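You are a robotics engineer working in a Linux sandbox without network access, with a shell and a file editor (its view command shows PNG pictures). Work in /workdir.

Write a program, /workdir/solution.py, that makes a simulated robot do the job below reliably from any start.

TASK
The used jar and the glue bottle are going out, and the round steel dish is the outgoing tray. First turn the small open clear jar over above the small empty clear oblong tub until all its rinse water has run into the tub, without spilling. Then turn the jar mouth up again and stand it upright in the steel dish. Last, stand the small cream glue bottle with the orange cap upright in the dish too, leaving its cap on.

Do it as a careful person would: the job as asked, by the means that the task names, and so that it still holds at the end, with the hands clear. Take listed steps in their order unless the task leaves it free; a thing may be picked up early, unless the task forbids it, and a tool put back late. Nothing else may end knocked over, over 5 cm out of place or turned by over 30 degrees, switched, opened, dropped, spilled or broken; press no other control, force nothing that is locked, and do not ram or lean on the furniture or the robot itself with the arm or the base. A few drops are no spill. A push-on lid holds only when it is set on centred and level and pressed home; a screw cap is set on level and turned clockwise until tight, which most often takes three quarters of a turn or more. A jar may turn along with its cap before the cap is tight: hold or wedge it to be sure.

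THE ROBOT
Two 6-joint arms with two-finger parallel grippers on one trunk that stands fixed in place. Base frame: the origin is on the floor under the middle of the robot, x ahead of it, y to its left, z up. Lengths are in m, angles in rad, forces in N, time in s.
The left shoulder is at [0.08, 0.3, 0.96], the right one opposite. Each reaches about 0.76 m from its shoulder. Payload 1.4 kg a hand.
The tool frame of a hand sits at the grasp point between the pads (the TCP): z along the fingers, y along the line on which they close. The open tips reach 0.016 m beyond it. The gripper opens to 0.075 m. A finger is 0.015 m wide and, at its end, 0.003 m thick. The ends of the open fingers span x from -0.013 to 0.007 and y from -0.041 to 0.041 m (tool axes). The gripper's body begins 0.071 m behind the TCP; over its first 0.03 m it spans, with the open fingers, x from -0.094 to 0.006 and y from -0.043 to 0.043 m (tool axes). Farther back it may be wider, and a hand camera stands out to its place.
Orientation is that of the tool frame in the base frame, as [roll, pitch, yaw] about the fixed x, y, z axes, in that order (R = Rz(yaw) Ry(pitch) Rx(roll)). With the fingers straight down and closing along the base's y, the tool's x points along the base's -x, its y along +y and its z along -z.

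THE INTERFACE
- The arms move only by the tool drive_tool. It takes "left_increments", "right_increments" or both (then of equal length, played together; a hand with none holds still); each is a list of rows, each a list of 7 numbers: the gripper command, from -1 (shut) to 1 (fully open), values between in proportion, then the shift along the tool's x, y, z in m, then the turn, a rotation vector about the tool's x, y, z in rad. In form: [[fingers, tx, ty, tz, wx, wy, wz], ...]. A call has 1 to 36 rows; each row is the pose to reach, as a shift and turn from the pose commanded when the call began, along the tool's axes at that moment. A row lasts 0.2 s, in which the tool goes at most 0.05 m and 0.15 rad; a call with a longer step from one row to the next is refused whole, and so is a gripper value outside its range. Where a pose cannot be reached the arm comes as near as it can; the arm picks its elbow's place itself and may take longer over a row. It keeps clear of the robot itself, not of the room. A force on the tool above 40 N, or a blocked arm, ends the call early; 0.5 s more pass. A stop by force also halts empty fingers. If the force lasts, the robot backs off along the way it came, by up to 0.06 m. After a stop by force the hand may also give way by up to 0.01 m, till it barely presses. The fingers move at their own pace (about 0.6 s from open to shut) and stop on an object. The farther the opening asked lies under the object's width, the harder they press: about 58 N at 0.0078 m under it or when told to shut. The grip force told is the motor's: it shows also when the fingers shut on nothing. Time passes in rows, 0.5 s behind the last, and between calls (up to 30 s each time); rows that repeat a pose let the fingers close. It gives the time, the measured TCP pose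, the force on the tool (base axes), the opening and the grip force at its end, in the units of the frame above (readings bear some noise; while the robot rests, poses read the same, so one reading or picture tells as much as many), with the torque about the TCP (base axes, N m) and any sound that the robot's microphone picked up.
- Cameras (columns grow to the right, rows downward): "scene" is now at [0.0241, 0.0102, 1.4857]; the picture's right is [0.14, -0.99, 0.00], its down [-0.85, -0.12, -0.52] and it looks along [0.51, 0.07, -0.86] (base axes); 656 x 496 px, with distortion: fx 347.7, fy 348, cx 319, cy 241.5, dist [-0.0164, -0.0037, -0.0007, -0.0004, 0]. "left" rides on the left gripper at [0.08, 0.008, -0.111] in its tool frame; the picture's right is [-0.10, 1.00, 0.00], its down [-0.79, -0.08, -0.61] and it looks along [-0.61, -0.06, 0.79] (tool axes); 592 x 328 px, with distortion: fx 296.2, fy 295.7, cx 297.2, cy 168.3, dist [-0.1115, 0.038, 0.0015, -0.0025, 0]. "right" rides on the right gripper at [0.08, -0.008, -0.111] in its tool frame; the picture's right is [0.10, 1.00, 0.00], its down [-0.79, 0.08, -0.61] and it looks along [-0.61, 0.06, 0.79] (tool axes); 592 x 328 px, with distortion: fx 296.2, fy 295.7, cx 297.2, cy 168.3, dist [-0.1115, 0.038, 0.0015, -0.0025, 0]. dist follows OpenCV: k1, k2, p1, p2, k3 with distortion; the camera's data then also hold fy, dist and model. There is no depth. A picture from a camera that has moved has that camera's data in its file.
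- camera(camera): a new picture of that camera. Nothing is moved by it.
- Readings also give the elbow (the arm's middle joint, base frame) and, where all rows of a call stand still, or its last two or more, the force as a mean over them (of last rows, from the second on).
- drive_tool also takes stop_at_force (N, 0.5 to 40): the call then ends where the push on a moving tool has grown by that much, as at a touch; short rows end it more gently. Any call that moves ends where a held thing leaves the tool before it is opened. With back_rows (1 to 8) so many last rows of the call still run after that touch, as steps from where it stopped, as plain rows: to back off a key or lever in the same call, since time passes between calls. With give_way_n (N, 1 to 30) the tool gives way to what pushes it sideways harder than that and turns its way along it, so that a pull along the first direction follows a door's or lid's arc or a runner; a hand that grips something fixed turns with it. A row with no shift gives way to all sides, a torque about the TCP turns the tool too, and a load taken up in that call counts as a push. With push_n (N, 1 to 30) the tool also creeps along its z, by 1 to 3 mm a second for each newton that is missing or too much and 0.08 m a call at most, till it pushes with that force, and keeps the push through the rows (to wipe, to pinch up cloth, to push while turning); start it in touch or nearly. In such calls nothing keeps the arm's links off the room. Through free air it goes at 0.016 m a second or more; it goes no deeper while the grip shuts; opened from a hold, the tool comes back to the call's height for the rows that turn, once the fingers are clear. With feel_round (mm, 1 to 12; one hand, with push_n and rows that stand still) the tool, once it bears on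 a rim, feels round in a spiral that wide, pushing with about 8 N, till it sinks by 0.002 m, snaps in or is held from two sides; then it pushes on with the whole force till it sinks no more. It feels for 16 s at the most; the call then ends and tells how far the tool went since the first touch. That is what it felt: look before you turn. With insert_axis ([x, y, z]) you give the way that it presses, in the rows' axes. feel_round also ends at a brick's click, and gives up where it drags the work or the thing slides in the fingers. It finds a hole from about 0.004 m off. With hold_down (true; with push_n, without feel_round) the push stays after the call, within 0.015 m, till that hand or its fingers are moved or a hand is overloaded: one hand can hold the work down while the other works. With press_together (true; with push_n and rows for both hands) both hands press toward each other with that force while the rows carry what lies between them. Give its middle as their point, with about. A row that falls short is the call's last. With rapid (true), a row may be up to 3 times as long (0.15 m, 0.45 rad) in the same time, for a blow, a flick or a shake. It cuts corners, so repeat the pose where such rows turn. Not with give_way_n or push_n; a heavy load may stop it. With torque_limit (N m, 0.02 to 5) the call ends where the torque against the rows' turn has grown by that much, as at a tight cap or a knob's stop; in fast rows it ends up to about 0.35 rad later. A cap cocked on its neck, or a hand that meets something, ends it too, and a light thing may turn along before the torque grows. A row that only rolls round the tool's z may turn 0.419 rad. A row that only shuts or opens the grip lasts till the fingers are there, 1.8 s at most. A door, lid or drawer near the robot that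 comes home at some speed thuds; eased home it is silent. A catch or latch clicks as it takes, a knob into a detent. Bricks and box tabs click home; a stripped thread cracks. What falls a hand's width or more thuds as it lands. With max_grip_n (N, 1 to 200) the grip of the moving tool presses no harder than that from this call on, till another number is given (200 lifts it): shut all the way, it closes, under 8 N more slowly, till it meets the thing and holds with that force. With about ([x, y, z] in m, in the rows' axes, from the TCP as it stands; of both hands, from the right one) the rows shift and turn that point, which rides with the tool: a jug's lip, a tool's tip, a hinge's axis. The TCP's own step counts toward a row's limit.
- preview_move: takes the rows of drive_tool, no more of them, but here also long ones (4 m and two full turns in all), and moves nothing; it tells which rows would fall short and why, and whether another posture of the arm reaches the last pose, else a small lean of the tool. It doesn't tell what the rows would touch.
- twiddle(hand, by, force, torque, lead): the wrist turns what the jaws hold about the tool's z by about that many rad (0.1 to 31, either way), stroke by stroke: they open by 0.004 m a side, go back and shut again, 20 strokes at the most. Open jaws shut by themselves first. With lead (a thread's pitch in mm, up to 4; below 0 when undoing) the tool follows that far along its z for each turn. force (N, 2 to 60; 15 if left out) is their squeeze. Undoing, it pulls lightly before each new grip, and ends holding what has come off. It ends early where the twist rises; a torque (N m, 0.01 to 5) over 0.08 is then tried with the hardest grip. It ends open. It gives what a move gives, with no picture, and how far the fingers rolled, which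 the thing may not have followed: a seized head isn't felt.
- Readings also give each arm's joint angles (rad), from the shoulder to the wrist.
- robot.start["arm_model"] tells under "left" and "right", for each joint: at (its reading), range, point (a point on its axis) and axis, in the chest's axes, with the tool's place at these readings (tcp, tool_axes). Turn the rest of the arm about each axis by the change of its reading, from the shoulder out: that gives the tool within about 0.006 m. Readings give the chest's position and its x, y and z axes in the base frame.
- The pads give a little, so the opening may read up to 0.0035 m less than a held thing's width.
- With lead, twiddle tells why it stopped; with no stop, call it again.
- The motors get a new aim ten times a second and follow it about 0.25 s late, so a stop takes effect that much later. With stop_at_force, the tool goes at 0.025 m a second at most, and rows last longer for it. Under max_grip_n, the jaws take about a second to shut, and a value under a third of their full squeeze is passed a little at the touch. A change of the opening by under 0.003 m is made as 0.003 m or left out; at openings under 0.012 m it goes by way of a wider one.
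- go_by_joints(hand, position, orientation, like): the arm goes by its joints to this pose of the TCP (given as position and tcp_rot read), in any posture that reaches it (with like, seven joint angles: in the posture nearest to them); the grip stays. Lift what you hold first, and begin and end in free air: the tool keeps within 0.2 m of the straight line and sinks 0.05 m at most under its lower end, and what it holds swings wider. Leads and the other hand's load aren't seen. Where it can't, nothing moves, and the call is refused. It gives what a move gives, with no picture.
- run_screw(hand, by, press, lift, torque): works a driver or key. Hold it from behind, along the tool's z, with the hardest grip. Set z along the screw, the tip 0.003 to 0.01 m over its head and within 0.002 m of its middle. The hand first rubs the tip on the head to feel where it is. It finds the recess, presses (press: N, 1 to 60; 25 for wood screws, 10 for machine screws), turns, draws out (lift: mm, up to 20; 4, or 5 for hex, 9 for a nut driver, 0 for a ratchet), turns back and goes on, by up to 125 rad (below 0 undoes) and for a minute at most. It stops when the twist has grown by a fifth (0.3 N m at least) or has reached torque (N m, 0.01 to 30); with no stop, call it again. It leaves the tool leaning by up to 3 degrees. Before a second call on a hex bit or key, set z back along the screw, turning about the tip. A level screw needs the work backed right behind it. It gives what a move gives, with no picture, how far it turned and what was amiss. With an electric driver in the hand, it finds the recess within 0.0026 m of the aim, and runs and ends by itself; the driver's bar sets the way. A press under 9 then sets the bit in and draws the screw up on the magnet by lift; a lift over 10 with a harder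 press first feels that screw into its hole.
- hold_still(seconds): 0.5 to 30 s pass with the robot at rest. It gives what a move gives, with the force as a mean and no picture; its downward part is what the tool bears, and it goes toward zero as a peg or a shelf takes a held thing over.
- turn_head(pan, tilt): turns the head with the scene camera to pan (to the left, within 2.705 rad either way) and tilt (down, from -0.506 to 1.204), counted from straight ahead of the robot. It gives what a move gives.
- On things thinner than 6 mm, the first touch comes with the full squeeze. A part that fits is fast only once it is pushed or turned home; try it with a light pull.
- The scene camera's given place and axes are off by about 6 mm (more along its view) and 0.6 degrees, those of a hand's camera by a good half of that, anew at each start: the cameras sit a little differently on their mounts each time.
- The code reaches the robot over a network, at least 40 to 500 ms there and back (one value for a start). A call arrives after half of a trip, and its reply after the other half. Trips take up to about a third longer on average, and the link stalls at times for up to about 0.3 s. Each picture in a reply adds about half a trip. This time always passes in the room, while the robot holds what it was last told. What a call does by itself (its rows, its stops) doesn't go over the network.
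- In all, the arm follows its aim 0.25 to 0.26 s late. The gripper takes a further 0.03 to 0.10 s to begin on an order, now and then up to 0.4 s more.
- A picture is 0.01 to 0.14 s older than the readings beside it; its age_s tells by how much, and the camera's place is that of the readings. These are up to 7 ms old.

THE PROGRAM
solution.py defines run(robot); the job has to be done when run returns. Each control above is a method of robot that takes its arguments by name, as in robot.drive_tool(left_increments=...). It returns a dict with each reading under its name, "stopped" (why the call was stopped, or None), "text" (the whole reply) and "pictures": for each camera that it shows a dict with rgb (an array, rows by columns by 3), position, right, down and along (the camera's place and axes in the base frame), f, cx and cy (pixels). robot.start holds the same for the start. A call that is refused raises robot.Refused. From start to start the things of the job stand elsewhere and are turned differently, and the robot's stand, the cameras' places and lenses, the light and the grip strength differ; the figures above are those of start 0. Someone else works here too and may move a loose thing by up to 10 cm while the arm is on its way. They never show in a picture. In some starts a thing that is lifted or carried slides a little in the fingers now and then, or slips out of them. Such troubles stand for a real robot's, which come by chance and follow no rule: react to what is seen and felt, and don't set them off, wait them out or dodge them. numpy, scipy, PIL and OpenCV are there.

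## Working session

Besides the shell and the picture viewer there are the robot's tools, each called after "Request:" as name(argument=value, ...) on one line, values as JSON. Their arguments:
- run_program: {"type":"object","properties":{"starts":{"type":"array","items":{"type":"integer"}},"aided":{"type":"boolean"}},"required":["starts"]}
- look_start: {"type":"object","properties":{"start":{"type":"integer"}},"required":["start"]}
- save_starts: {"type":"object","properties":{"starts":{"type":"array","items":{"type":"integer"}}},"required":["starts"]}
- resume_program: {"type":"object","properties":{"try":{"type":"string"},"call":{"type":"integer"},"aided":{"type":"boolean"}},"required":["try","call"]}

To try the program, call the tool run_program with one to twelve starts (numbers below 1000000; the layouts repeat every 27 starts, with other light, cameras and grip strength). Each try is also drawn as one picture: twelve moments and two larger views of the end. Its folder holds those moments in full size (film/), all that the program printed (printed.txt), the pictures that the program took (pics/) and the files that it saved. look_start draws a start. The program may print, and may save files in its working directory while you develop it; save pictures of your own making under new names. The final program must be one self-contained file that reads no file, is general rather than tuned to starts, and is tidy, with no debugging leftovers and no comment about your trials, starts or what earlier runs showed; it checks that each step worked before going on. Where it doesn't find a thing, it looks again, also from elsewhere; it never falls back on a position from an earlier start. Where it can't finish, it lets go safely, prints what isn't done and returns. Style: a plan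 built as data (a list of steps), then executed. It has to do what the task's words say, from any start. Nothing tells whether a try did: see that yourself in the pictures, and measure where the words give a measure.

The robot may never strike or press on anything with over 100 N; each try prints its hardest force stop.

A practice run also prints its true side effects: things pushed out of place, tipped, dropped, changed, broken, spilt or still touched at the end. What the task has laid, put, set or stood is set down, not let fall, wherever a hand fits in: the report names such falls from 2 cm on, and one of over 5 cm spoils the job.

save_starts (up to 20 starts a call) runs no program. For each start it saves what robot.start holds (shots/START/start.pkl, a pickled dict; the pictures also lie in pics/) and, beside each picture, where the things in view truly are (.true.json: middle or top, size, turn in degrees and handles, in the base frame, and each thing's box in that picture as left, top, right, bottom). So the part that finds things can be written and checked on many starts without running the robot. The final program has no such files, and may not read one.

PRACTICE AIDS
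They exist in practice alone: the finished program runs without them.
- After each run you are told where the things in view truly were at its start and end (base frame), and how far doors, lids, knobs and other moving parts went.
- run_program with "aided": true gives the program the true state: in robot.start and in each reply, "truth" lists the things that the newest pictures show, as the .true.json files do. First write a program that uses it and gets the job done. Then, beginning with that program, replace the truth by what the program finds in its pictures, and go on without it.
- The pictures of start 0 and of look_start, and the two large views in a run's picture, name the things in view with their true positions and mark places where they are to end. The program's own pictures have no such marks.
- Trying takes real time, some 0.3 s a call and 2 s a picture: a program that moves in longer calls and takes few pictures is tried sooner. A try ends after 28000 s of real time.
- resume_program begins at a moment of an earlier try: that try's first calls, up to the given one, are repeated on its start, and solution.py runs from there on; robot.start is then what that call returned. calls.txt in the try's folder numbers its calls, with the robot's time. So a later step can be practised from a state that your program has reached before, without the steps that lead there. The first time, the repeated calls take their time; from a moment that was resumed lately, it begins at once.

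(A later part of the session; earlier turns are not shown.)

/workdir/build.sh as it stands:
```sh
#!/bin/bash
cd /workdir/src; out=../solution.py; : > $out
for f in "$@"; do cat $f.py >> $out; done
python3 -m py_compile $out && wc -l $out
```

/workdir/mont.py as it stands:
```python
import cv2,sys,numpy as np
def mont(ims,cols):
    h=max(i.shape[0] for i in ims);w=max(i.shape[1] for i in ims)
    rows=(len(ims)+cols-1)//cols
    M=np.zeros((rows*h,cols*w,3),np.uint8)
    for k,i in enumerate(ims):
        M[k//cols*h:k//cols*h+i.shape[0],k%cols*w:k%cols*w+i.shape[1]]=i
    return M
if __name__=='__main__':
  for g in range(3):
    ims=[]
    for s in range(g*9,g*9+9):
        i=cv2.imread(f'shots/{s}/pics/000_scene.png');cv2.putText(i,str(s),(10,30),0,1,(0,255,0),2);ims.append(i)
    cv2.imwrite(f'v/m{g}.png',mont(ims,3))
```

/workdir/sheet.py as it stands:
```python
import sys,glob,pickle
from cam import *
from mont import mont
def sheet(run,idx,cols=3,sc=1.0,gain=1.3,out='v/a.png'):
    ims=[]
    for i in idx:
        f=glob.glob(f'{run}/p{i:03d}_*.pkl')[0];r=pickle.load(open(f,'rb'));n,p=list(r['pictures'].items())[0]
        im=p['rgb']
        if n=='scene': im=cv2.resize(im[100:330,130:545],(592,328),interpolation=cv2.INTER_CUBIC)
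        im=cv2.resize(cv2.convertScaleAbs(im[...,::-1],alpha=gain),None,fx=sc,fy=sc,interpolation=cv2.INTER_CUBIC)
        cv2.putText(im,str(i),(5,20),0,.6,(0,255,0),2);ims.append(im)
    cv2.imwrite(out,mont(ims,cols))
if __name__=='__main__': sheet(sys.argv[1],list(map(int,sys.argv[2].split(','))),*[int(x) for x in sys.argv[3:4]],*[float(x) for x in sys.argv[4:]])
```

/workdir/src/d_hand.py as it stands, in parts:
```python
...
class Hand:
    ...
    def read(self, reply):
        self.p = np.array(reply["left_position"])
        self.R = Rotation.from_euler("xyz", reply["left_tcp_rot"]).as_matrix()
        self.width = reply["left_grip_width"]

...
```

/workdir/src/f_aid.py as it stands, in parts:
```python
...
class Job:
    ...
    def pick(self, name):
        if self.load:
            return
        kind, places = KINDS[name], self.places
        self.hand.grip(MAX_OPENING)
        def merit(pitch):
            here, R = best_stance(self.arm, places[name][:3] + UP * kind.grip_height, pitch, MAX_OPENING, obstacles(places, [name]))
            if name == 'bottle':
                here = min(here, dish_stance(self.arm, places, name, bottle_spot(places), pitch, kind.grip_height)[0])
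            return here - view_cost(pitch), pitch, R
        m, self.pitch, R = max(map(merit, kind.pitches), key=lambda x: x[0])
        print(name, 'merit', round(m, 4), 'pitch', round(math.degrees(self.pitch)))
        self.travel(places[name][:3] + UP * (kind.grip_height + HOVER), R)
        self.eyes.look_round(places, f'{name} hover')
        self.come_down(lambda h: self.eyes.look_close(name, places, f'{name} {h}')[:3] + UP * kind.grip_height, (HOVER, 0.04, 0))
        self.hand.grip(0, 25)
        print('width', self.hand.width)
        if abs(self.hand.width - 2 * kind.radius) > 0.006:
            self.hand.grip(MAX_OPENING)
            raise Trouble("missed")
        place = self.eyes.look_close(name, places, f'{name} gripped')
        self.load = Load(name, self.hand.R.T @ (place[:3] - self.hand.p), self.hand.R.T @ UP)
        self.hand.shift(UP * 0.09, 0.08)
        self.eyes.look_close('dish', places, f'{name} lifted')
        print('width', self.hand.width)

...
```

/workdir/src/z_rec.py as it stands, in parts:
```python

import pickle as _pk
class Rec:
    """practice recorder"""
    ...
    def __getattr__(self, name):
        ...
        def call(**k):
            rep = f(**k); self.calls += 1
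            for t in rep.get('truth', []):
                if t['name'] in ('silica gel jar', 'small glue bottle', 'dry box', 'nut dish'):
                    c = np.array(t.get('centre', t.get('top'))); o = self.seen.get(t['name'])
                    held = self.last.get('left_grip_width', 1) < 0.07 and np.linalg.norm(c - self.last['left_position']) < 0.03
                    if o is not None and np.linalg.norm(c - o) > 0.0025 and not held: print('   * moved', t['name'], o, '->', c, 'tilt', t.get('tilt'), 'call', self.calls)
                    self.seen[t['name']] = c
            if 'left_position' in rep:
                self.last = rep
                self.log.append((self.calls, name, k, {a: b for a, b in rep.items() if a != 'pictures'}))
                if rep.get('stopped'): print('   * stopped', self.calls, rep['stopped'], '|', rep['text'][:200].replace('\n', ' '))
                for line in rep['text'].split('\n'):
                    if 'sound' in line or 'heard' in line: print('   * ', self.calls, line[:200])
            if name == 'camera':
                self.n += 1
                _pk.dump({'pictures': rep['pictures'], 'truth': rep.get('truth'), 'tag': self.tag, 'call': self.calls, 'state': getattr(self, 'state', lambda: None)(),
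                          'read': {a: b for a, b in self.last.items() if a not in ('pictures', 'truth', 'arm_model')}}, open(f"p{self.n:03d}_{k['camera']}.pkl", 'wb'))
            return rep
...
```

Request:
run_program(starts=[1,2], aided=true)

```text
start 1: the program ran to its end; ended at 87 s after 76 calls; force stops 0; side effects: none; picture: runs/009_start1/film.png
truly, at the start (base frame, m): silica gel jar middle [0.483, 0.181, 0.784], turned 65.0 degrees; dry box middle [0.622, 0.012, 0.77], turned -7.0 degrees; nut dish top [0.433, 0.0, 0.754], turned -179.0 degrees; small glue bottle middle [0.378, 0.168, 0.795], turned -96.0 degrees; glue bottle cap middle [0.378, 0.168, 0.842], turned -96.0 degrees; grey note card middle [0.435, -0.235, 0.841], its own corners [[0.369, -0.212, 0.746], [0.493, -0.2, 0.744], [0.5, -0.253, 0.937], [0.376, -0.264, 0.938]], 30% lying open; duct tape roll middle [0.45, -0.278, 0.824], turned 0.0 degrees; parts leaflet middle [0.493, -0.203, 0.849], its own corners [[0.361, -0.185, 0.744], [0.561, -0.293, 0.744], [0.565, -0.294, 0.954], [0.361, -0.175, 0.954]], 6% lying open; bubble mailer middle [0.493, -0.158, 0.894], its own corners [[0.394, -0.165, 0.744], [0.592, -0.165, 0.744], [0.592, -0.165, 1.044], [0.394, -0.165, 1.044]], 3% lying open; clear tool box middle [0.498, -0.232, 0.805], turned -90.0 degrees; rear blue lid flap middle [0.494, -0.125, 0.83], turned to 258.0 degrees (shut 0.0, open 258.0); near blue lid flap middle [0.502, -0.363, 0.841], turned to 222.0 degrees (shut 0.0, open 222.0); white gauge strip middle [0.468, -0.397, 0.741], its own corners [[0.432, -0.425, 0.74], [0.513, -0.389, 0.74], [0.504, -0.369, 0.74], [0.423, -0.405, 0.74]], 100% lying open; steel parts dish middle [0.433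, 0.0, 0.761], turned -179.0 degrees; fuse case middle [0.605, -0.244, 0.774], turned -90.0 degrees; nozzle pack middle [0.678, 0.178, 0.749], turned -8.0 degrees
truly, at the end (base frame, m): silica gel jar middle [0.423, -0.018, 0.798], turned 46.0 degrees; dry box middle [0.622, 0.012, 0.77], turned -7.0 degrees; nut dish top [0.433, 0.0, 0.754], turned -179.0 degrees; small glue bottle middle [0.452, 0.032, 0.809], turned -110.0 degrees; grey note card middle [0.435, -0.235, 0.841], its own corners [[0.369, -0.212, 0.746], [0.493, -0.2, 0.745], [0.5, -0.253, 0.937], [0.376, -0.264, 0.938]], 30% lying open; duct tape roll middle [0.45, -0.278, 0.824], turned 0.0 degrees; parts leaflet middle [0.493, -0.203, 0.849], its own corners [[0.361, -0.185, 0.744], [0.561, -0.293, 0.744], [0.565, -0.294, 0.954], [0.361, -0.175, 0.954]], 6% lying open; bubble mailer middle [0.493, -0.158, 0.894], its own corners [[0.394, -0.165, 0.744], [0.592, -0.165, 0.744], [0.592, -0.165, 1.044], [0.394, -0.165, 1.044]], 3% lying open; clear tool box middle [0.498, -0.232, 0.805], turned -90.0 degrees; rear blue lid flap middle [0.494, -0.125, 0.83], turned to 258.0 degrees (shut 0.0, open 258.0); near blue lid flap middle [0.502, -0.363, 0.841], turned to 222.0 degrees (shut 0.0, open 222.0); white gauge strip middle [0.468, -0.397, 0.741], its own corners [[0.432, -0.425, 0.74], [0.513, -0.389, 0.74], [0.504, -0.369, 0.74], [0.423, -0.405, 0.74]], 100% lying open; glue bottle cap middle [0.452, 0.032, 0.856], turned -110.0 degrees; steel parts dish middle [0.433, 0.0, 0.761], turned -179.0 degrees; nozzle pack middle [0.678, 0.178, 0.749], turned -8.0 degrees; big laptop escape key middle [0.554, -0.499, 0.76], slid to -0.0 (shut 0.0, open 0.002)
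truly, parts that move: rear blue lid flap turns from 0 (shut) to 258 (open) degrees: 258 at the start, 258 to 258 on the way, 258 at the end; near blue lid flap turns from 0 (shut) to 222 (open) degrees: 222 at the start, 222 to 222 on the way, 222 at the end; small printer start button slides from 0 (shut) to 2 (open) mm: -0 at the start, -0 to -0 on the way, -0 at the end; small printer arm slides from 6 (shut) to -130 (open) mm: -0 at the start, -0 to -0 on the way, -0 at the end; small printer head slides from -90 (shut) to 20 (open) mm: 0 at the start, 0 to 0 on the way, 0 at the end; big laptop escape key slides from 0 (shut) to 2 (open) mm: -0 at the start, -0 to -0 on the way, -0 at the end
== find 0
== pick jar 2
jar merit 0.0179 pitch 131
width 0.0636
   * moved silica gel jar [0.481 0.181 0.784] -> [0.476 0.181 0.859] tilt 2 call 14
width 0.0636
== pour 15
   * moved silica gel jar [0.476 0.181 0.859] -> [0.664 0.048 0.907] tilt 45 call 17
lag [ 0.0022 -0.0035 -0.0021]
   * moved silica gel jar [0.668 0.045 0.884] -> [0.669 0.016 0.845] tilt 90 call 21
lag [ 0.0041 -0.004   0.02  ] [-0.7061 -2.4589 -0.3201]
   * moved silica gel jar [0.669 0.016 0.845] -> [0.632 0.005 0.956] tilt 143 call 24
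lag [-0.0011 -0.001  -0.004 ] [ 0.1164 -0.1639 -0.0146]
   * moved silica gel jar [0.632 0.004 0.956] -> [0.664 0.035 0.867] tilt 47 call 27
== stand jar 27
   * moved silica gel jar [0.664 0.035 0.867] -> [ 0.425 -0.016  0.89 ] tilt 2 call 29
   * moved silica gel jar [ 0.425 -0.016  0.89 ] -> [ 0.426 -0.019  0.85 ] tilt 3 call 32
   * moved silica gel jar [ 0.424 -0.019  0.84 ] -> [ 0.423 -0.019  0.808] tilt 3 call 35
  down 0.0096 0.0049
  down 0.0036 0.0009
  down 0.0031 -0.0031
== pick bottle 44
bottle merit 0.0145 pitch 90
width 0.033
   * moved small glue bottle [0.377 0.168 0.795] -> [0.372 0.17  0.875] tilt 1 call 56
width 0.033
== stand bottle 57
   * moved small glue bottle [0.372 0.17  0.875] -> [0.453 0.035 0.912] tilt 1 call 59
   * moved small glue bottle [0.453 0.035 0.912] -> [0.453 0.032 0.854] tilt 1 call 62
   * moved small glue bottle [0.453 0.032 0.853] -> [0.452 0.032 0.819] tilt 1 call 64
  down 0.0067 0.002
  down 0.0026 -0.002
  down 0.0014 -0.006
  down 0.0012 -0.01
== withdraw 74

start 2: the program ran to its end; ended at 158 s after 116 calls; force stops 0; side effects: none; picture: runs/009_start2/film.png
truly, at the start (base frame, m): silica gel jar middle [0.563, 0.148, 0.784], turned -140.0 degrees; dry box middle [0.615, -0.045, 0.77], turned -110.0 degrees; nut dish top [0.402, -0.019, 0.754], turned 6.0 degrees; small glue bottle middle [0.423, 0.116, 0.795], turned 47.0 degrees; grey note card middle [0.433, -0.284, 0.84], its own corners [[0.367, -0.259, 0.746], [0.491, -0.246, 0.745], [0.499, -0.303, 0.936], [0.375, -0.315, 0.937]], 32% lying open; duct tape roll middle [0.45, -0.328, 0.824], turned 0.0 degrees; glue bottle cap middle [0.423, 0.116, 0.842], turned 47.0 degrees; parts leaflet middle [0.493, -0.253, 0.849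], its own corners [[0.361, -0.235, 0.744], [0.561, -0.343, 0.744], [0.564, -0.344, 0.954], [0.361, -0.225, 0.954]], 5% lying open; bubble mailer middle [0.493, -0.208, 0.894], its own corners [[0.394, -0.215, 0.744], [0.592, -0.215, 0.744], [0.592, -0.215, 1.044], [0.394, -0.215, 1.044]], 3% lying open; clear tool box middle [0.498, -0.282, 0.805], turned -90.0 degrees; rear blue lid flap middle [0.494, -0.175, 0.83], turned to 258.0 degrees (shut 0.0, open 258.0); near blue lid flap middle [0.502, -0.413, 0.841], turned to 222.0 degrees (shut 0.0, open 222.0); white gauge strip middle [0.468, -0.447, 0.741], its own corners [[0.432, -0.475, 0.74], [0.513, -0.439, 0.74], [0.504, -0.419, 0.74], [0.423, -0.455, 0.74]], 100% lying open; steel parts dish middle [0.402, -0.019, 0.761], turned 6.0 degrees; nozzle pack middle [0.678, 0.128, 0.749], turned -8.0 degrees; big laptop escape key middle [0.554, -0.549, 0.76], slid to -0.0 (shut 0.0, open 0.002)
truly, at the end (base frame, m): silica gel jar middle [0.388, -0.018, 0.798], turned -25.0 degrees; dry box middle [0.616, -0.045, 0.77], turned -110.0 degrees; nut dish top [0.402, -0.019, 0.754], turned 6.0 degrees; small glue bottle middle [0.447, -0.018, 0.809], turned 131.0 degrees; grey note card middle [0.433, -0.284, 0.84], its own corners [[0.367, -0.259, 0.746], [0.491, -0.246, 0.745], [0.499, -0.303, 0.936], [0.375, -0.315, 0.937]], 32% lying open; duct tape roll middle [0.45, -0.328, 0.824], turned 0.0 degrees; parts leaflet middle [0.493, -0.253, 0.849], its own corners [[0.361, -0.235, 0.744], [0.561, -0.343, 0.744], [0.564, -0.344, 0.954], [0.361, -0.225, 0.954]], 5% lying open; bubble mailer middle [0.493, -0.208, 0.894], its own corners [[0.394, -0.215, 0.744], [0.592, -0.215, 0.744], [0.592, -0.215, 1.044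], [0.394, -0.215, 1.044]], 3% lying open; clear tool box middle [0.498, -0.282, 0.805], turned -90.0 degrees; rear blue lid flap middle [0.494, -0.175, 0.83], turned to 258.0 degrees (shut 0.0, open 258.0); near blue lid flap middle [0.502, -0.413, 0.841], turned to 222.0 degrees (shut 0.0, open 222.0); white gauge strip middle [0.468, -0.447, 0.741], its own corners [[0.432, -0.475, 0.74], [0.513, -0.439, 0.74], [0.504, -0.419, 0.74], [0.423, -0.455, 0.74]], 100% lying open; rail oil can middle [0.632, -0.292, 0.859], turned 0.0 degrees; glue bottle cap middle [0.447, -0.018, 0.856], turned 131.0 degrees; steel parts dish middle [0.402, -0.019, 0.761], turned 6.0 degrees; big laptop escape key middle [0.554, -0.549, 0.76], slid to -0.0 (shut 0.0, open 0.002)
truly, parts that move: rear blue lid flap turns from 0 (shut) to 258 (open) degrees: 258 at the start, 258 to 258 on the way, 258 at the end; near blue lid flap turns from 0 (shut) to 222 (open) degrees: 222 at the start, 222 to 222 on the way, 222 at the end; big laptop escape key slides from 0 (shut) to 2 (open) mm: -0 at the start, -0 to -0 on the way, -0 at the end; small printer arm slides from 6 (shut) to -130 (open) mm: -0 at the start, -0 to -0 on the way, -0 at the end; big laptop s key slides from 0 (shut) to 2 (open) mm: -0 at the start, -0 to -0 on the way, -0 at the end
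rrive (stopped in row 8 (left hand): the held thing left the tool; the commanded pose is now the measured one)
lost 0.0
== pick jar 20
jar merit 0.0177 pitch 131
width 0.0619
   * stopped 33 stopped in row 7 (left hand): the held thing left the tool; the commanded pose is now the measured one | time: 41.1 left_position: [0.5436, 0.1461, 0.8473] left_tcp_rot: [3.112, -0.709, -1.55] left_ft_force: [-9.6, -2.3, 0.9] left_wrist_torque: [-0.02, -0.01, 0.05] left_grip_width: 0.017 left_grasp_force
trouble: the arm did not arrive (stopped in row 7 (left hand): the held thing left the tool; the commanded pose is now the measured one)
   * moved silica gel jar [0.534 0.144 0.787] -> [0.529 0.143 0.788] tilt 8 call 34
lost 0.005
   * moved silica gel jar [0.529 0.143 0.788] -> [0.535 0.142 0.784] tilt 0 call 35
== pick jar 39
jar merit 0.0177 pitch 131
width 0.0617
   * moved silica gel jar [0.537 0.142 0.784] -> [0.532 0.142 0.855] tilt 2 call 52
width 0.0617
== pour 53
   * moved silica gel jar [0.532 0.142 0.855] -> [ 0.661 -0.021  0.895] tilt 51 call 55
lag [ 0.0021 -0.0008 -0.0043]
   * moved silica gel jar [ 0.664 -0.024  0.87 ] -> [ 0.664 -0.042  0.833] tilt 91 call 60
lag [ 0.0028 -0.0021  0.0157] [-0.5057 -1.5029 -0.07  ]
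   * moved silica gel jar [ 0.664 -0.042  0.833] -> [ 0.633 -0.049  0.905] tilt 139 call 63
lag [-0.0009 -0.0003  0.0042] [-0.5145 -0.8644  0.1145]
   * moved silica gel jar [ 0.633 -0.049  0.905] -> [ 0.66  -0.034  0.851] tilt 51 call 66
== stand jar 66
   * moved silica gel jar [ 0.66  -0.033  0.851] -> [ 0.412 -0.011  0.917] tilt 22 call 68
   * moved silica gel jar [ 0.412 -0.011  0.917] -> [ 0.389 -0.023  0.899] tilt 6 call 69
   * moved silica gel jar [ 0.389 -0.023  0.899] -> [ 0.388 -0.02   0.838] tilt 6 call 72
   * moved silica gel jar [ 0.387 -0.02   0.837] -> [ 0.389 -0.018  0.807] tilt 6 call 74
  down 0.0087 0.0049
  down 0.0054 0.0009
  down 0.0048 -0.0031
== pick bottle 83
bottle merit 0.0131 pitch 75
width 0.0324
   * moved small glue bottle [0.423 0.116 0.795] -> [0.419 0.118 0.871] tilt 2 call 95
width 0.0324
== stand bottle 96
   * moved small glue bottle [0.419 0.118 0.871] -> [ 0.445 -0.017  0.893] tilt 3 call 98
   * moved small glue bottle [ 0.445 -0.017  0.893] -> [ 0.447 -0.019  0.852] tilt 2 call 101
   * moved small glue bottle [ 0.447 -0.019  0.852] -> [ 0.446 -0.019  0.818] tilt 2 call 103
  down 0.0121 0.0154
  down 0.0093 0.0114
  down 0.0069 0.0074
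  down 0.0049 0.0034
  down 0.0048 -0.0006
== withdraw 114
```

```bash
cd /workdir; head -20 runs/009_start2/printed.txt | cut -c1-400; ls runs/009_start2 | wc -l
```

```text
== find 0
== pick jar 2
jar merit 0.0175 pitch 131
width 0.0631
   * stopped 14 stopped in row 8 (left hand): the held thing left the tool; the commanded pose is now the measured one | time: 19.1 left_position: [0.5595, 0.147, 0.8609] left_tcp_rot: [3.121, -0.707, -1.463] left_ft_force: [1.8, 0.2, -0.7] left_wrist_torque: [0.01, -0.01, 0.01] left_grip_width: 0.0341 left_grasp_force:
trouble: the arm did not arrive (stopped in row 8 (left hand): the held thing left the tool; the commanded pose is now the measured one)
lost 0.0
== pick jar 20
jar merit 0.0177 pitch 131
width 0.0619
   * stopped 33 stopped in row 7 (left hand): the held thing left the tool; the commanded pose is now the measured one | time: 41.1 left_position: [0.5436, 0.1461, 0.8473] left_tcp_rot: [3.112, -0.709, -1.55] left_ft_force: [-9.6, -2.3, 0.9] left_wrist_torque: [-0.02, -0.01, 0.05] left_grip_width: 0.017 left_grasp_force
trouble: the arm did not arrive (stopped in row 7 (left hand): the held thing left the tool; the commanded pose is now the measured one)
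   * moved silica gel jar [0.534 0.144 0.787] -> [0.529 0.143 0.788] tilt 8 call 34
lost 0.005
   * moved silica gel jar [0.529 0.143 0.788] -> [0.535 0.142 0.784] tilt 0 call 35
== pick jar 39
jar merit 0.0177 pitch 131
width 0.0617
   * moved silica gel jar [0.537 0.142 0.784] -> [0.532 0.142 0.855] tilt 2 call 52
width 0.0617
60
```

View /workdir/runs/009_start2/film.png

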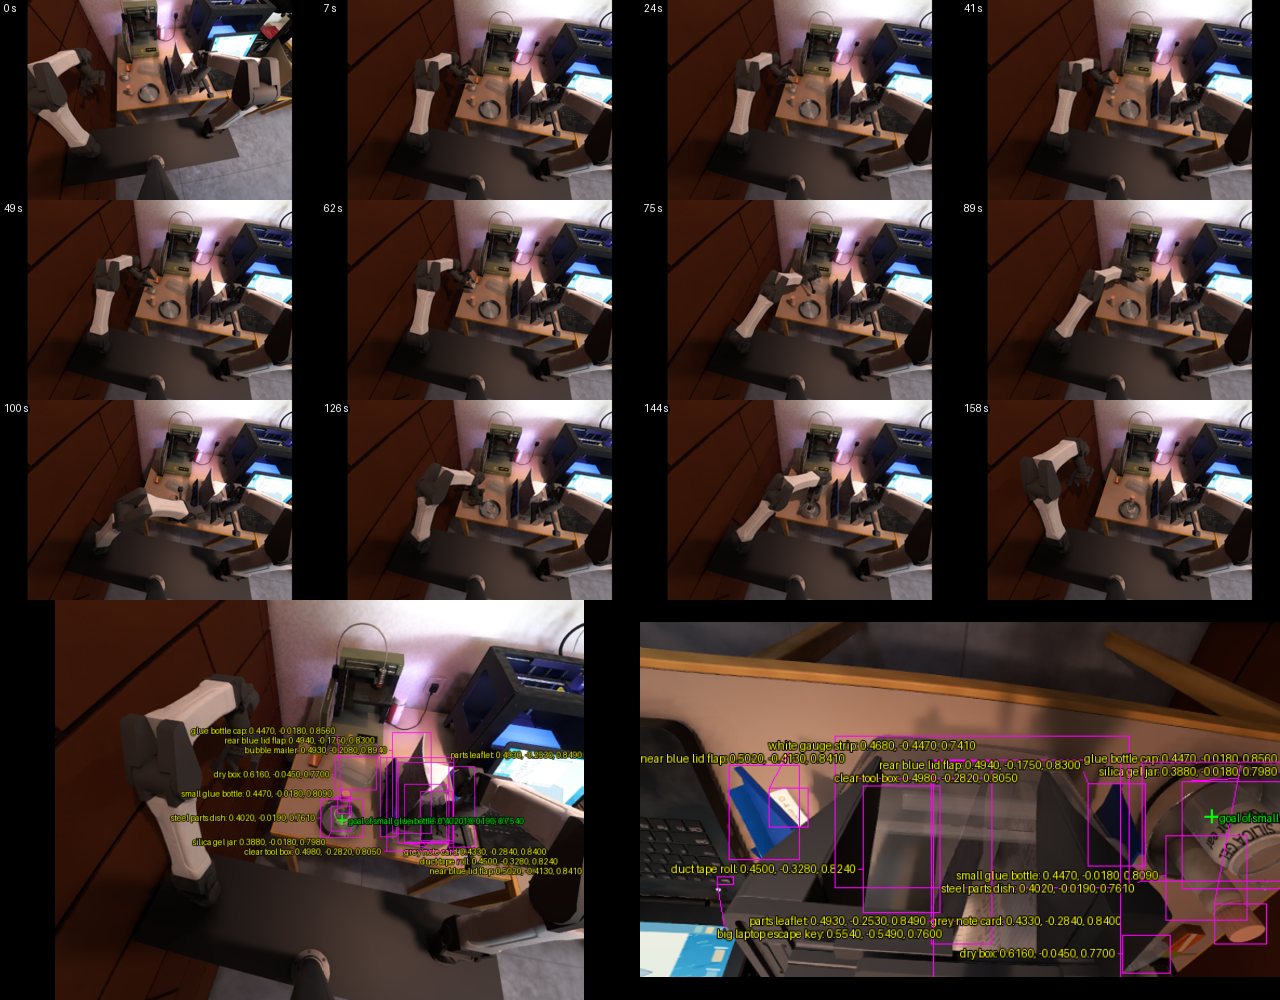

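```bash
cd /workdir; cat > ls_run.py <<'E'
import sys,glob,pickle,numpy as np
np.set_printoptions(precision=4,suppress=True,linewidth=200)
for f in sorted(glob.glob(sys.argv[1]+'/p[0-9]*.pkl')):
    r=pickle.load(open(f,'rb'));t={x['name']:x for x in r['truth'] or []}
    o=f"{f.split('/')[-1]:16s} c{r['call']:3d} {r['tag']:18s} p {np.array(r['read']['left_position'])} w {r['read']['left_grip_width']:.4f} F {r['read']['left_grasp_force']}"
    for n in sys.argv[2:]:
        for k in t:
            if n in k: o+=f" | {n} {t[k].get('centre',t[k].get('top'))} t{t[k].get('tilt')}";break
    print(o)
E
python3 ls_run.py runs/009_start2 jar | head -40;  python3 sheet.py runs/009_start2 5,6,7,8,13,14,15,16,21,22,23,24 3 1.0
```

```text
p001_scene.pkl   c  2 survey             p [0.3977 0.2989 0.8853] w 0.0749 F 0.0 | jar [0.563, 0.148, 0.784] t0
p002_scene.pkl   c  5 jar hover          p [0.562  0.1494 0.889 ] w 0.0749 F 0.1 | jar [0.563, 0.148, 0.784] t0
p003_left.pkl    c  6 jar 0.1            p [0.562  0.1494 0.889 ] w 0.0749 F 0.1 | jar [0.563, 0.148, 0.784] t0
p004_left.pkl    c  9 jar 0.04           p [0.5645 0.1489 0.8245] w 0.0749 F 0.0 | jar [0.563, 0.148, 0.784] t0
p005_left.pkl    c 11 jar 0              p [0.5627 0.147  0.7866] w 0.0749 F 0.0 | jar [0.563, 0.148, 0.784] t0
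p006_left.pkl    c 13 jar gripped        p [0.5627 0.1465 0.7868] w 0.0631 F 25.3 | jar [0.564, 0.148, 0.784] t0
p007_left.pkl    c 17 trouble            p [0.5581 0.1468 0.8607] w 0.0749 F 0.2 | jar [0.545, 0.145, 0.784] t0
p008_left.pkl    c 19 trouble up         p [0.5576 0.1463 0.8918] w 0.0749 F 0.0 | jar [0.545, 0.145, 0.784] t0
p009_scene.pkl   c 20 trouble            p [0.5576 0.1463 0.8918] w 0.0749 F 0.0 | jar [0.545, 0.145, 0.784] t0
p010_scene.pkl   c 23 jar hover          p [0.5448 0.1474 0.8856] w 0.0749 F 0.1 | jar [0.545, 0.145, 0.784] t0
p011_left.pkl    c 24 jar 0.1            p [0.5448 0.1474 0.8856] w 0.0749 F 0.1 | jar [0.545, 0.145, 0.784] t0
p012_left.pkl    c 28 jar 0.04           p [0.5438 0.1442 0.8251] w 0.0749 F 0.0 | jar [0.545, 0.145, 0.784] t0
p013_left.pkl    c 30 jar 0              p [0.5449 0.1451 0.7877] w 0.0749 F 0.1 | jar [0.545, 0.145, 0.784] t0
p014_left.pkl    c 32 jar gripped        p [0.5461 0.1449 0.7881] w 0.0619 F 24.9 | jar [0.547, 0.144, 0.784] t0
p015_left.pkl    c 36 trouble            p [0.5439 0.1448 0.8479] w 0.0749 F 0.0 | jar [0.535, 0.142, 0.784] t0
p016_left.pkl    c 38 trouble up         p [0.5402 0.1447 0.8896] w 0.0749 F 0.0 | jar [0.535, 0.142, 0.784] t0
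p017_scene.pkl   c 39 trouble            p [0.5402 0.1447 0.8896] w 0.0749 F 0.0 | jar [0.535, 0.142, 0.784] t0
p018_scene.pkl   c 42 jar hover          p [0.5353 0.1424 0.8797] w 0.0749 F 0.0 | jar [0.535, 0.142, 0.784] t0
p019_left.pkl    c 43 jar 0.1            p [0.5353 0.1424 0.8797] w 0.0749 F 0.0 | jar [0.535, 0.142, 0.784] t0
p020_left.pkl    c 46 jar 0.04           p [0.5356 0.142  0.8239] w 0.0749 F 0.1 | jar [0.535, 0.142, 0.784] t0
p021_left.pkl    c 49 jar 0              p [0.535  0.1417 0.7852] w 0.0749 F 0.2 | jar [0.535, 0.142, 0.784] t0
p022_left.pkl    c 51 jar gripped        p [0.5352 0.1413 0.7853] w 0.0617 F 25.5 | jar [0.537, 0.142, 0.784] t0
p023_left.pkl    c 53 jar lifted         p [0.5307 0.1422 0.8578] w 0.0617 F 25.2 | jar [0.532, 0.142, 0.855] t2
p024_scene.pkl   c 54 before pour        p [0.5307 0.1422 0.8578] w 0.0617 F 25.2 | jar [0.532, 0.142, 0.855] t2
p025_scene.pkl   c 56 pre-pour           p [ 0.6597 -0.0236  0.9027] w 0.0617 F 25.3 | jar [0.661, -0.021, 0.895] t51
p026_left.pkl    c 57 pre-pour           p [ 0.6597 -0.0236  0.9027] w 0.0617 F 25.3 | jar [0.661, -0.021, 0.895] t51
p027_scene.pkl   c 61 mid pour           p [ 0.6611 -0.0437  0.8441] w 0.0612 F 23.7 | jar [0.664, -0.042, 0.833] t91
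p028_left.pkl    c 62 mid pour           p [ 0.6611 -0.0437  0.8441] w 0.0612 F 23.7 | jar [0.664, -0.042, 0.833] t91
p029_scene.pkl   c 64 end pour           p [ 0.6293 -0.0501  0.9189] w 0.0612 F 22.9 | jar [0.633, -0.049, 0.905] t139
p030_left.pkl    c 65 end pour           p [ 0.6293 -0.0501  0.9189] w 0.0612 F 22.9 | jar [0.633, -0.049, 0.905] t139
p031_scene.pkl   c 67 jar before dish    p [ 0.662  -0.0303  0.8581] w 0.0612 F 22.5 | jar [0.66, -0.033, 0.851] t51
p032_scene.pkl   c 70 jar dish hover     p [ 0.3826 -0.0292  0.9043] w 0.0612 F 22.5 | jar [0.389, -0.023, 0.899] t6
p033_left.pkl    c 71 jar dish 0.1       p [ 0.3826 -0.0292  0.9043] w 0.0612 F 22.5 | jar [0.389, -0.023, 0.899] t6
p034_left.pkl    c 73 jar dish 0.045     p [ 0.3819 -0.0263  0.8424] w 0.0612 F 22.8 | jar [0.387, -0.02, 0.837] t6
p035_left.pkl    c 75 jar dish 0.012     p [ 0.3832 -0.0249  0.8117] w 0.0612 F 22.5 | jar [0.389, -0.018, 0.807] t6
p036_left.pkl    c 79 jar down           p [ 0.3848 -0.025   0.8041] w 0.0612 F 23.5 | jar [0.391, -0.018, 0.8] t5
p037_left.pkl    c 81 jar released       p [ 0.3846 -0.0242  0.8017] w 0.0749 F 0.0 | jar [0.388, -0.019, 0.798] t0
p038_left.pkl    c 83 jar left           p [ 0.3822 -0.0182  0.8981] w 0.0749 F 0.1 | jar [0.388, -0.018, 0.798] t0
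p039_scene.pkl   c 86 bottle hover       p [0.4224 0.1142 0.9033] w 0.0749 F 0.1 | jar [0.388, -0.018, 0.798] t0
p040_left.pkl    c 87 bottle 0.1         p [0.4224 0.1142 0.9033] w 0.0749 F 0.1 | jar [0.388, -0.018, 0.798] t0
```

View /workdir/v/a.png

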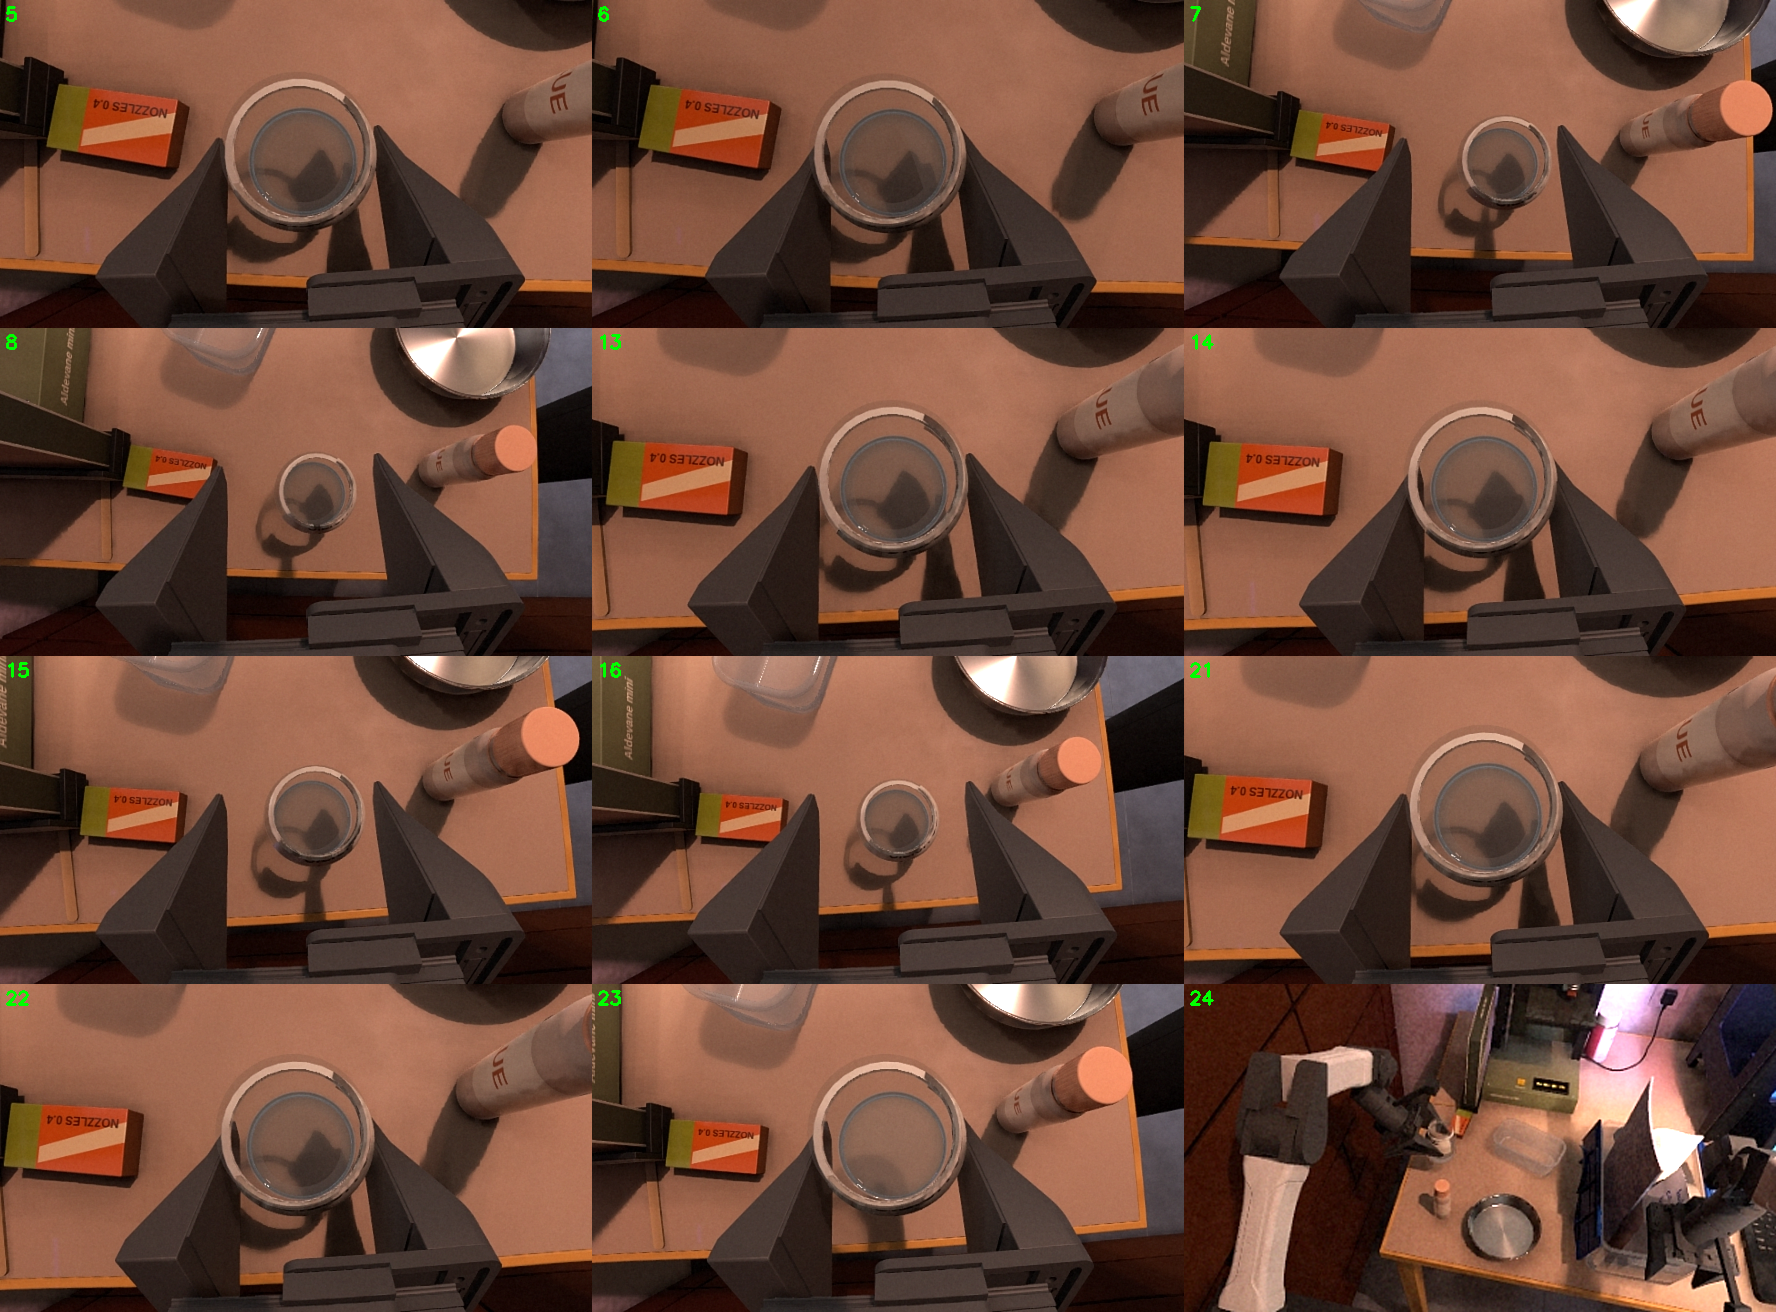

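```bash
cd /workdir; sed -i 's/self.hand.grip(0, 25)/self.hand.grip(0, 45)/' src/f_aid.py
python3 - <<'E'
s=open('src/z_rec.py').read()
s=s.replace("""import pickle as _pk
""","""import pickle as _pk, builtins as _bi
def print(*a, **k):
    with open('notes.txt', 'a') as f: _bi.print(*a, file=f)
""")
s=s.replace("held = self.last.get('left_grip_width', 1) < 0.07 and np.linalg.norm(c - self.last['left_position']) < 0.03","now = rep if 'left_position' in rep else self.last\n                    held = now['left_grip_width'] < 0.07 and np.linalg.norm(c - now['left_position']) < 0.04")
open('src/z_rec.py','w').write(s)
E
./build.sh a_head b_arm c_stub d_hand e_plan f_aid z_rec
```

```text
631 ../solution.py
```

Request:
run_program(starts=[2,3,5,6,7,8,9,10,11,12], aided=true)

```text
start 2: the program ran to its end; ended at 121 s after 85 calls; force stops 0; side effects: none; picture: runs/010_start2/film.png
truly, at the start (base frame, m): silica gel jar middle [0.563, 0.148, 0.784], turned -140.0 degrees; dry box middle [0.615, -0.045, 0.77], turned -110.0 degrees; nut dish top [0.402, -0.019, 0.754], turned 6.0 degrees; small glue bottle middle [0.423, 0.116, 0.795], turned 47.0 degrees; grey note card middle [0.433, -0.284, 0.84], its own corners [[0.367, -0.259, 0.746], [0.491, -0.246, 0.745], [0.499, -0.303, 0.936], [0.375, -0.315, 0.937]], 32% lying open; duct tape roll middle [0.45, -0.328, 0.824], turned 0.0 degrees; glue bottle cap middle [0.423, 0.116, 0.842], turned 47.0 degrees; parts leaflet middle [0.493, -0.253, 0.849], its own corners [[0.361, -0.235, 0.744], [0.561, -0.343, 0.744], [0.564, -0.344, 0.954], [0.361, -0.225, 0.954]], 5% lying open; bubble mailer middle [0.493, -0.208, 0.894], its own corners [[0.394, -0.215, 0.744], [0.592, -0.215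, 0.744], [0.592, -0.215, 1.044], [0.394, -0.215, 1.044]], 3% lying open; clear tool box middle [0.498, -0.282, 0.805], turned -90.0 degrees; rear blue lid flap middle [0.494, -0.175, 0.83], turned to 258.0 degrees (shut 0.0, open 258.0); near blue lid flap middle [0.502, -0.413, 0.841], turned to 222.0 degrees (shut 0.0, open 222.0); white gauge strip middle [0.468, -0.447, 0.741], its own corners [[0.432, -0.475, 0.74], [0.513, -0.439, 0.74], [0.504, -0.419, 0.74], [0.423, -0.455, 0.74]], 100% lying open; steel parts dish middle [0.402, -0.019, 0.761], turned 6.0 degrees; nozzle pack middle [0.678, 0.128, 0.749], turned -8.0 degrees; big laptop escape key middle [0.554, -0.549, 0.76], slid to -0.0 (shut 0.0, open 0.002)
truly, at the end (base frame, m): silica gel jar middle [0.386, -0.017, 0.798], turned -30.0 degrees; dry box middle [0.615, -0.045, 0.77], turned -110.0 degrees; nut dish top [0.402, -0.019, 0.754], turned 6.0 degrees; small glue bottle middle [0.447, -0.02, 0.809], turned 132.0 degrees; grey note card middle [0.433, -0.284, 0.84], its own corners [[0.367, -0.259, 0.746], [0.491, -0.246, 0.745], [0.499, -0.303, 0.936], [0.375, -0.315, 0.937]], 32% lying open; duct tape roll middle [0.45, -0.328, 0.824], turned 0.0 degrees; parts leaflet middle [0.493, -0.253, 0.849], its own corners [[0.361, -0.235, 0.744], [0.561, -0.343, 0.744], [0.564, -0.344, 0.954], [0.361, -0.225, 0.954]], 5% lying open; bubble mailer middle [0.493, -0.208, 0.894], its own corners [[0.394, -0.215, 0.744], [0.592, -0.215, 0.744], [0.592, -0.215, 1.044], [0.394, -0.215, 1.044]], 3% lying open; clear tool box middle [0.498, -0.282, 0.805], turned -90.0 degrees; rear blue lid flap middle [0.494, -0.175, 0.83], turned to 258.0 degrees (shut 0.0, open 258.0); near blue lid flap middle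 [0.502, -0.413, 0.841], turned to 222.0 degrees (shut 0.0, open 222.0); white gauge strip middle [0.468, -0.447, 0.741], its own corners [[0.432, -0.475, 0.74], [0.513, -0.439, 0.74], [0.504, -0.419, 0.74], [0.423, -0.455, 0.74]], 100% lying open; rail oil can middle [0.632, -0.292, 0.859], turned 0.0 degrees; glue bottle cap middle [0.447, -0.02, 0.856], turned 132.0 degrees; steel parts dish middle [0.402, -0.019, 0.761], turned 6.0 degrees; big laptop escape key middle [0.554, -0.549, 0.76], slid to -0.0 (shut 0.0, open 0.002)
truly, parts that move: rear blue lid flap turns from 0 (shut) to 258 (open) degrees: 258 at the start, 258 to 258 on the way, 258 at the end; near blue lid flap turns from 0 (shut) to 222 (open) degrees: 222 at the start, 222 to 222 on the way, 222 at the end; big laptop escape key slides from 0 (shut) to 2 (open) mm: -0 at the start, -0 to -0 on the way, -0 at the end; small printer arm slides from 6 (shut) to -130 (open) mm: -0 at the start, -0 to -0 on the way, -0 at the end

start 3: the program ran to its end; ended at 116 s after 80 calls; force stops 0; side effects: none; picture: runs/010_start3/film.png
truly, at the start (base frame, m): silica gel jar middle [0.521, 0.186, 0.784], turned 64.0 degrees; dry box middle [0.627, -0.008, 0.77], turned -104.0 degrees; nut dish top [0.392, 0.003, 0.754], turned -71.0 degrees; small glue bottle middle [0.419, 0.156, 0.795], turned 111.0 degrees; grey note card middle [0.434, -0.287, 0.841], its own corners [[0.368, -0.265, 0.746], [0.492, -0.253, 0.744], [0.499, -0.303, 0.938], [0.375, -0.314, 0.939]], 29% lying open; glue bottle cap middle [0.419, 0.156, 0.842], turned 111.0 degrees; duct tape roll middle [0.45, -0.328, 0.824], turned 0.0 degrees; parts leaflet middle [0.493, -0.253, 0.849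], its own corners [[0.361, -0.235, 0.744], [0.561, -0.343, 0.744], [0.564, -0.344, 0.954], [0.361, -0.225, 0.954]], 5% lying open; bubble mailer middle [0.493, -0.208, 0.894], its own corners [[0.394, -0.215, 0.744], [0.592, -0.215, 0.744], [0.592, -0.215, 1.044], [0.394, -0.215, 1.044]], 3% lying open; clear tool box middle [0.498, -0.282, 0.805], turned -90.0 degrees; near blue lid flap middle [0.502, -0.413, 0.841], turned to 222.0 degrees (shut 0.0, open 222.0); rear blue lid flap middle [0.494, -0.175, 0.83], turned to 258.0 degrees (shut 0.0, open 258.0); white gauge strip middle [0.468, -0.447, 0.741], its own corners [[0.432, -0.475, 0.74], [0.513, -0.439, 0.74], [0.504, -0.419, 0.74], [0.423, -0.455, 0.74]], 100% lying open; steel parts dish middle [0.392, 0.003, 0.761], turned -71.0 degrees; nozzle pack middle [0.678, 0.128, 0.749], turned -8.0 degrees; big laptop s key middle [0.504, -0.6, 0.76], slid to -0.0 (shut 0.0, open 0.002)
truly, at the end (base frame, m): silica gel jar middle [0.375, 0.002, 0.798], turned 174.0 degrees; dry box middle [0.627, -0.008, 0.77], turned -104.0 degrees; nut dish top [0.392, 0.003, 0.754], turned -71.0 degrees; small glue bottle middle [0.437, 0.008, 0.809], turned -179.0 degrees; grey note card middle [0.434, -0.287, 0.841], its own corners [[0.368, -0.265, 0.746], [0.492, -0.253, 0.744], [0.499, -0.303, 0.938], [0.375, -0.314, 0.939]], 29% lying open; duct tape roll middle [0.45, -0.328, 0.824], turned 0.0 degrees; parts leaflet middle [0.493, -0.253, 0.849], its own corners [[0.361, -0.235, 0.744], [0.561, -0.343, 0.744], [0.564, -0.344, 0.954], [0.361, -0.225, 0.954]], 5% lying open; bubble mailer middle [0.493, -0.208, 0.894], its own corners [[0.394, -0.215, 0.744], [0.592, -0.215, 0.744], [0.592, -0.215, 1.044], [0.394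, -0.215, 1.044]], 3% lying open; clear tool box middle [0.498, -0.282, 0.805], turned -90.0 degrees; near blue lid flap middle [0.502, -0.413, 0.841], turned to 222.0 degrees (shut 0.0, open 222.0); rear blue lid flap middle [0.494, -0.175, 0.83], turned to 258.0 degrees (shut 0.0, open 258.0); white gauge strip middle [0.468, -0.447, 0.741], its own corners [[0.432, -0.475, 0.74], [0.513, -0.439, 0.74], [0.504, -0.419, 0.74], [0.423, -0.455, 0.74]], 100% lying open; rail oil can middle [0.632, -0.292, 0.859], turned 0.0 degrees; glue bottle cap middle [0.437, 0.008, 0.856], turned -179.0 degrees; steel parts dish middle [0.392, 0.003, 0.761], turned -71.0 degrees; big laptop s key middle [0.504, -0.6, 0.76], slid to -0.0 (shut 0.0, open 0.002)
truly, parts that move: near blue lid flap turns from 0 (shut) to 222 (open) degrees: 222 at the start, 222 to 222 on the way, 222 at the end; rear blue lid flap turns from 0 (shut) to 258 (open) degrees: 258 at the start, 258 to 258 on the way, 258 at the end; big laptop s key slides from 0 (shut) to 2 (open) mm: -0 at the start, -0 to -0 on the way, -0 at the end; small printer start button slides from 0 (shut) to 2 (open) mm: -0 at the start, -0 to -0 on the way, -0 at the end; small printer arm slides from 6 (shut) to -130 (open) mm: -0 at the start, -0 to -0 on the way, -0 at the end; big laptop space key slides from 0 (shut) to 2 (open) mm: -0 at the start, -0 to -0 on the way, -0 at the end

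start 5: the program ran to its end; ended at 120 s after 76 calls; force stops 0; side effects: none; picture: runs/010_start5/film.png
truly, at the start (base frame, m): silica gel jar middle [0.436, 0.235, 0.784], turned -38.0 degrees; dry box middle [0.603, 0.055, 0.77], turned 143.0 degrees; nut dish top [0.396, 0.021, 0.754], turned 160.0 degrees; small glue bottle middle [0.359, 0.154, 0.795], turned 138.0 degrees; grey note card middle [0.434, -0.223, 0.836], its own corners [[0.368, -0.184, 0.746], [0.493, -0.178, 0.745], [0.499, -0.257, 0.928], [0.374, -0.264, 0.929]], 44% lying open; glue bottle cap middle [0.359, 0.154, 0.842], turned 138.0 degrees; duct tape roll middle [0.45, -0.278, 0.824], turned 0.0 degrees; parts leaflet middle [0.493, -0.203, 0.849], its own corners [[0.362, -0.184, 0.744], [0.561, -0.293, 0.744], [0.565, -0.293, 0.954], [0.361, -0.175, 0.954]], 6% lying open; bubble mailer middle [0.493, -0.158, 0.894], its own corners [[0.394, -0.165, 0.744], [0.592, -0.165, 0.744], [0.592, -0.165, 1.044], [0.394, -0.165, 1.044]], 3% lying open; clear tool box middle [0.498, -0.232, 0.805], turned -90.0 degrees; near blue lid flap middle [0.502, -0.363, 0.841], turned to 222.0 degrees (shut 0.0, open 222.0); rear blue lid flap middle [0.494, -0.125, 0.83], turned to 258.0 degrees (shut 0.0, open 258.0); white gauge strip middle [0.468, -0.397, 0.741], its own corners [[0.432, -0.425, 0.74], [0.513, -0.389, 0.74], [0.504, -0.369, 0.74], [0.423, -0.405, 0.74]], 100% lying open; steel parts dish middle [0.396, 0.021, 0.761], turned 160.0 degrees; nozzle pack middle [0.678, 0.178, 0.749], turned -8.0 degrees; big laptop escape key middle [0.554, -0.499, 0.76], slid to -0.0 (shut 0.0, open 0.002)
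truly, at the end (base frame, m): silica gel jar middle [0.393, 0.037, 0.798], turned 63.0 degrees; dry box middle [0.603, 0.055, 0.77], turned 143.0 degrees; nut dish top [0.396, 0.021, 0.754], turned 161.0 degrees; small glue bottle middle [0.399, -0.011, 0.809], turned 115.0 degrees; grey note card middle [0.434, -0.222, 0.835], its own corners [[0.368, -0.181, 0.746], [0.493, -0.176, 0.745], [0.499, -0.257, 0.927], [0.374, -0.263, 0.928]], 45% lying open; duct tape roll middle [0.45, -0.278, 0.824], turned 0.0 degrees; parts leaflet middle [0.493, -0.2, 0.849], its own corners [[0.362, -0.176, 0.744], [0.561, -0.293, 0.744], [0.56, -0.293, 0.954], [0.362, -0.166, 0.954]], 5% lying open; bubble mailer middle [0.493, -0.158, 0.894], its own corners [[0.394, -0.165, 0.744], [0.592, -0.165, 0.744], [0.592, -0.165, 1.044], [0.394, -0.165, 1.044]], 3% lying open; clear tool box middle [0.498, -0.232, 0.805], turned -90.0 degrees; near blue lid flap middle [0.502, -0.363, 0.841], turned to 222.0 degrees (shut 0.0, open 222.0); rear blue lid flap middle [0.494, -0.125, 0.83], turned to 258.0 degrees (shut 0.0, open 258.0); glue bottle cap middle [0.399, -0.011, 0.856], turned 115.0 degrees; white gauge strip middle [0.468, -0.397, 0.741], its own corners [[0.432, -0.425, 0.74], [0.513, -0.389, 0.74], [0.504, -0.369, 0.74], [0.423, -0.405, 0.74]], 100% lying open; rail oil can middle [0.632, -0.242, 0.859], turned 0.0 degrees; steel parts dish middle [0.396, 0.021, 0.761], turned 161.0 degrees; nozzle pack middle [0.678, 0.178, 0.749], turned -8.0 degrees
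truly, parts that move: near blue lid flap turns from 0 (shut) to 222 (open) degrees: 222 at the start, 222 to 222 on the way, 222 at the end; rear blue lid flap turns from 0 (shut) to 258 (open) degrees: 258 at the start, 258 to 258 on the way, 258 at the end; big laptop escape key slides from 0 (shut) to 2 (open) mm: -0 at the start, -0 to -0 on the way, -0 at the end; small printer start button slides from 0 (shut) to 2 (open) mm: -0 at the start, -0 to -0 on the way, -0 at the end; small printer arm slides from 6 (shut) to -130 (open) mm: -0 at the start, -0 to -0 on the way, -0 at the end

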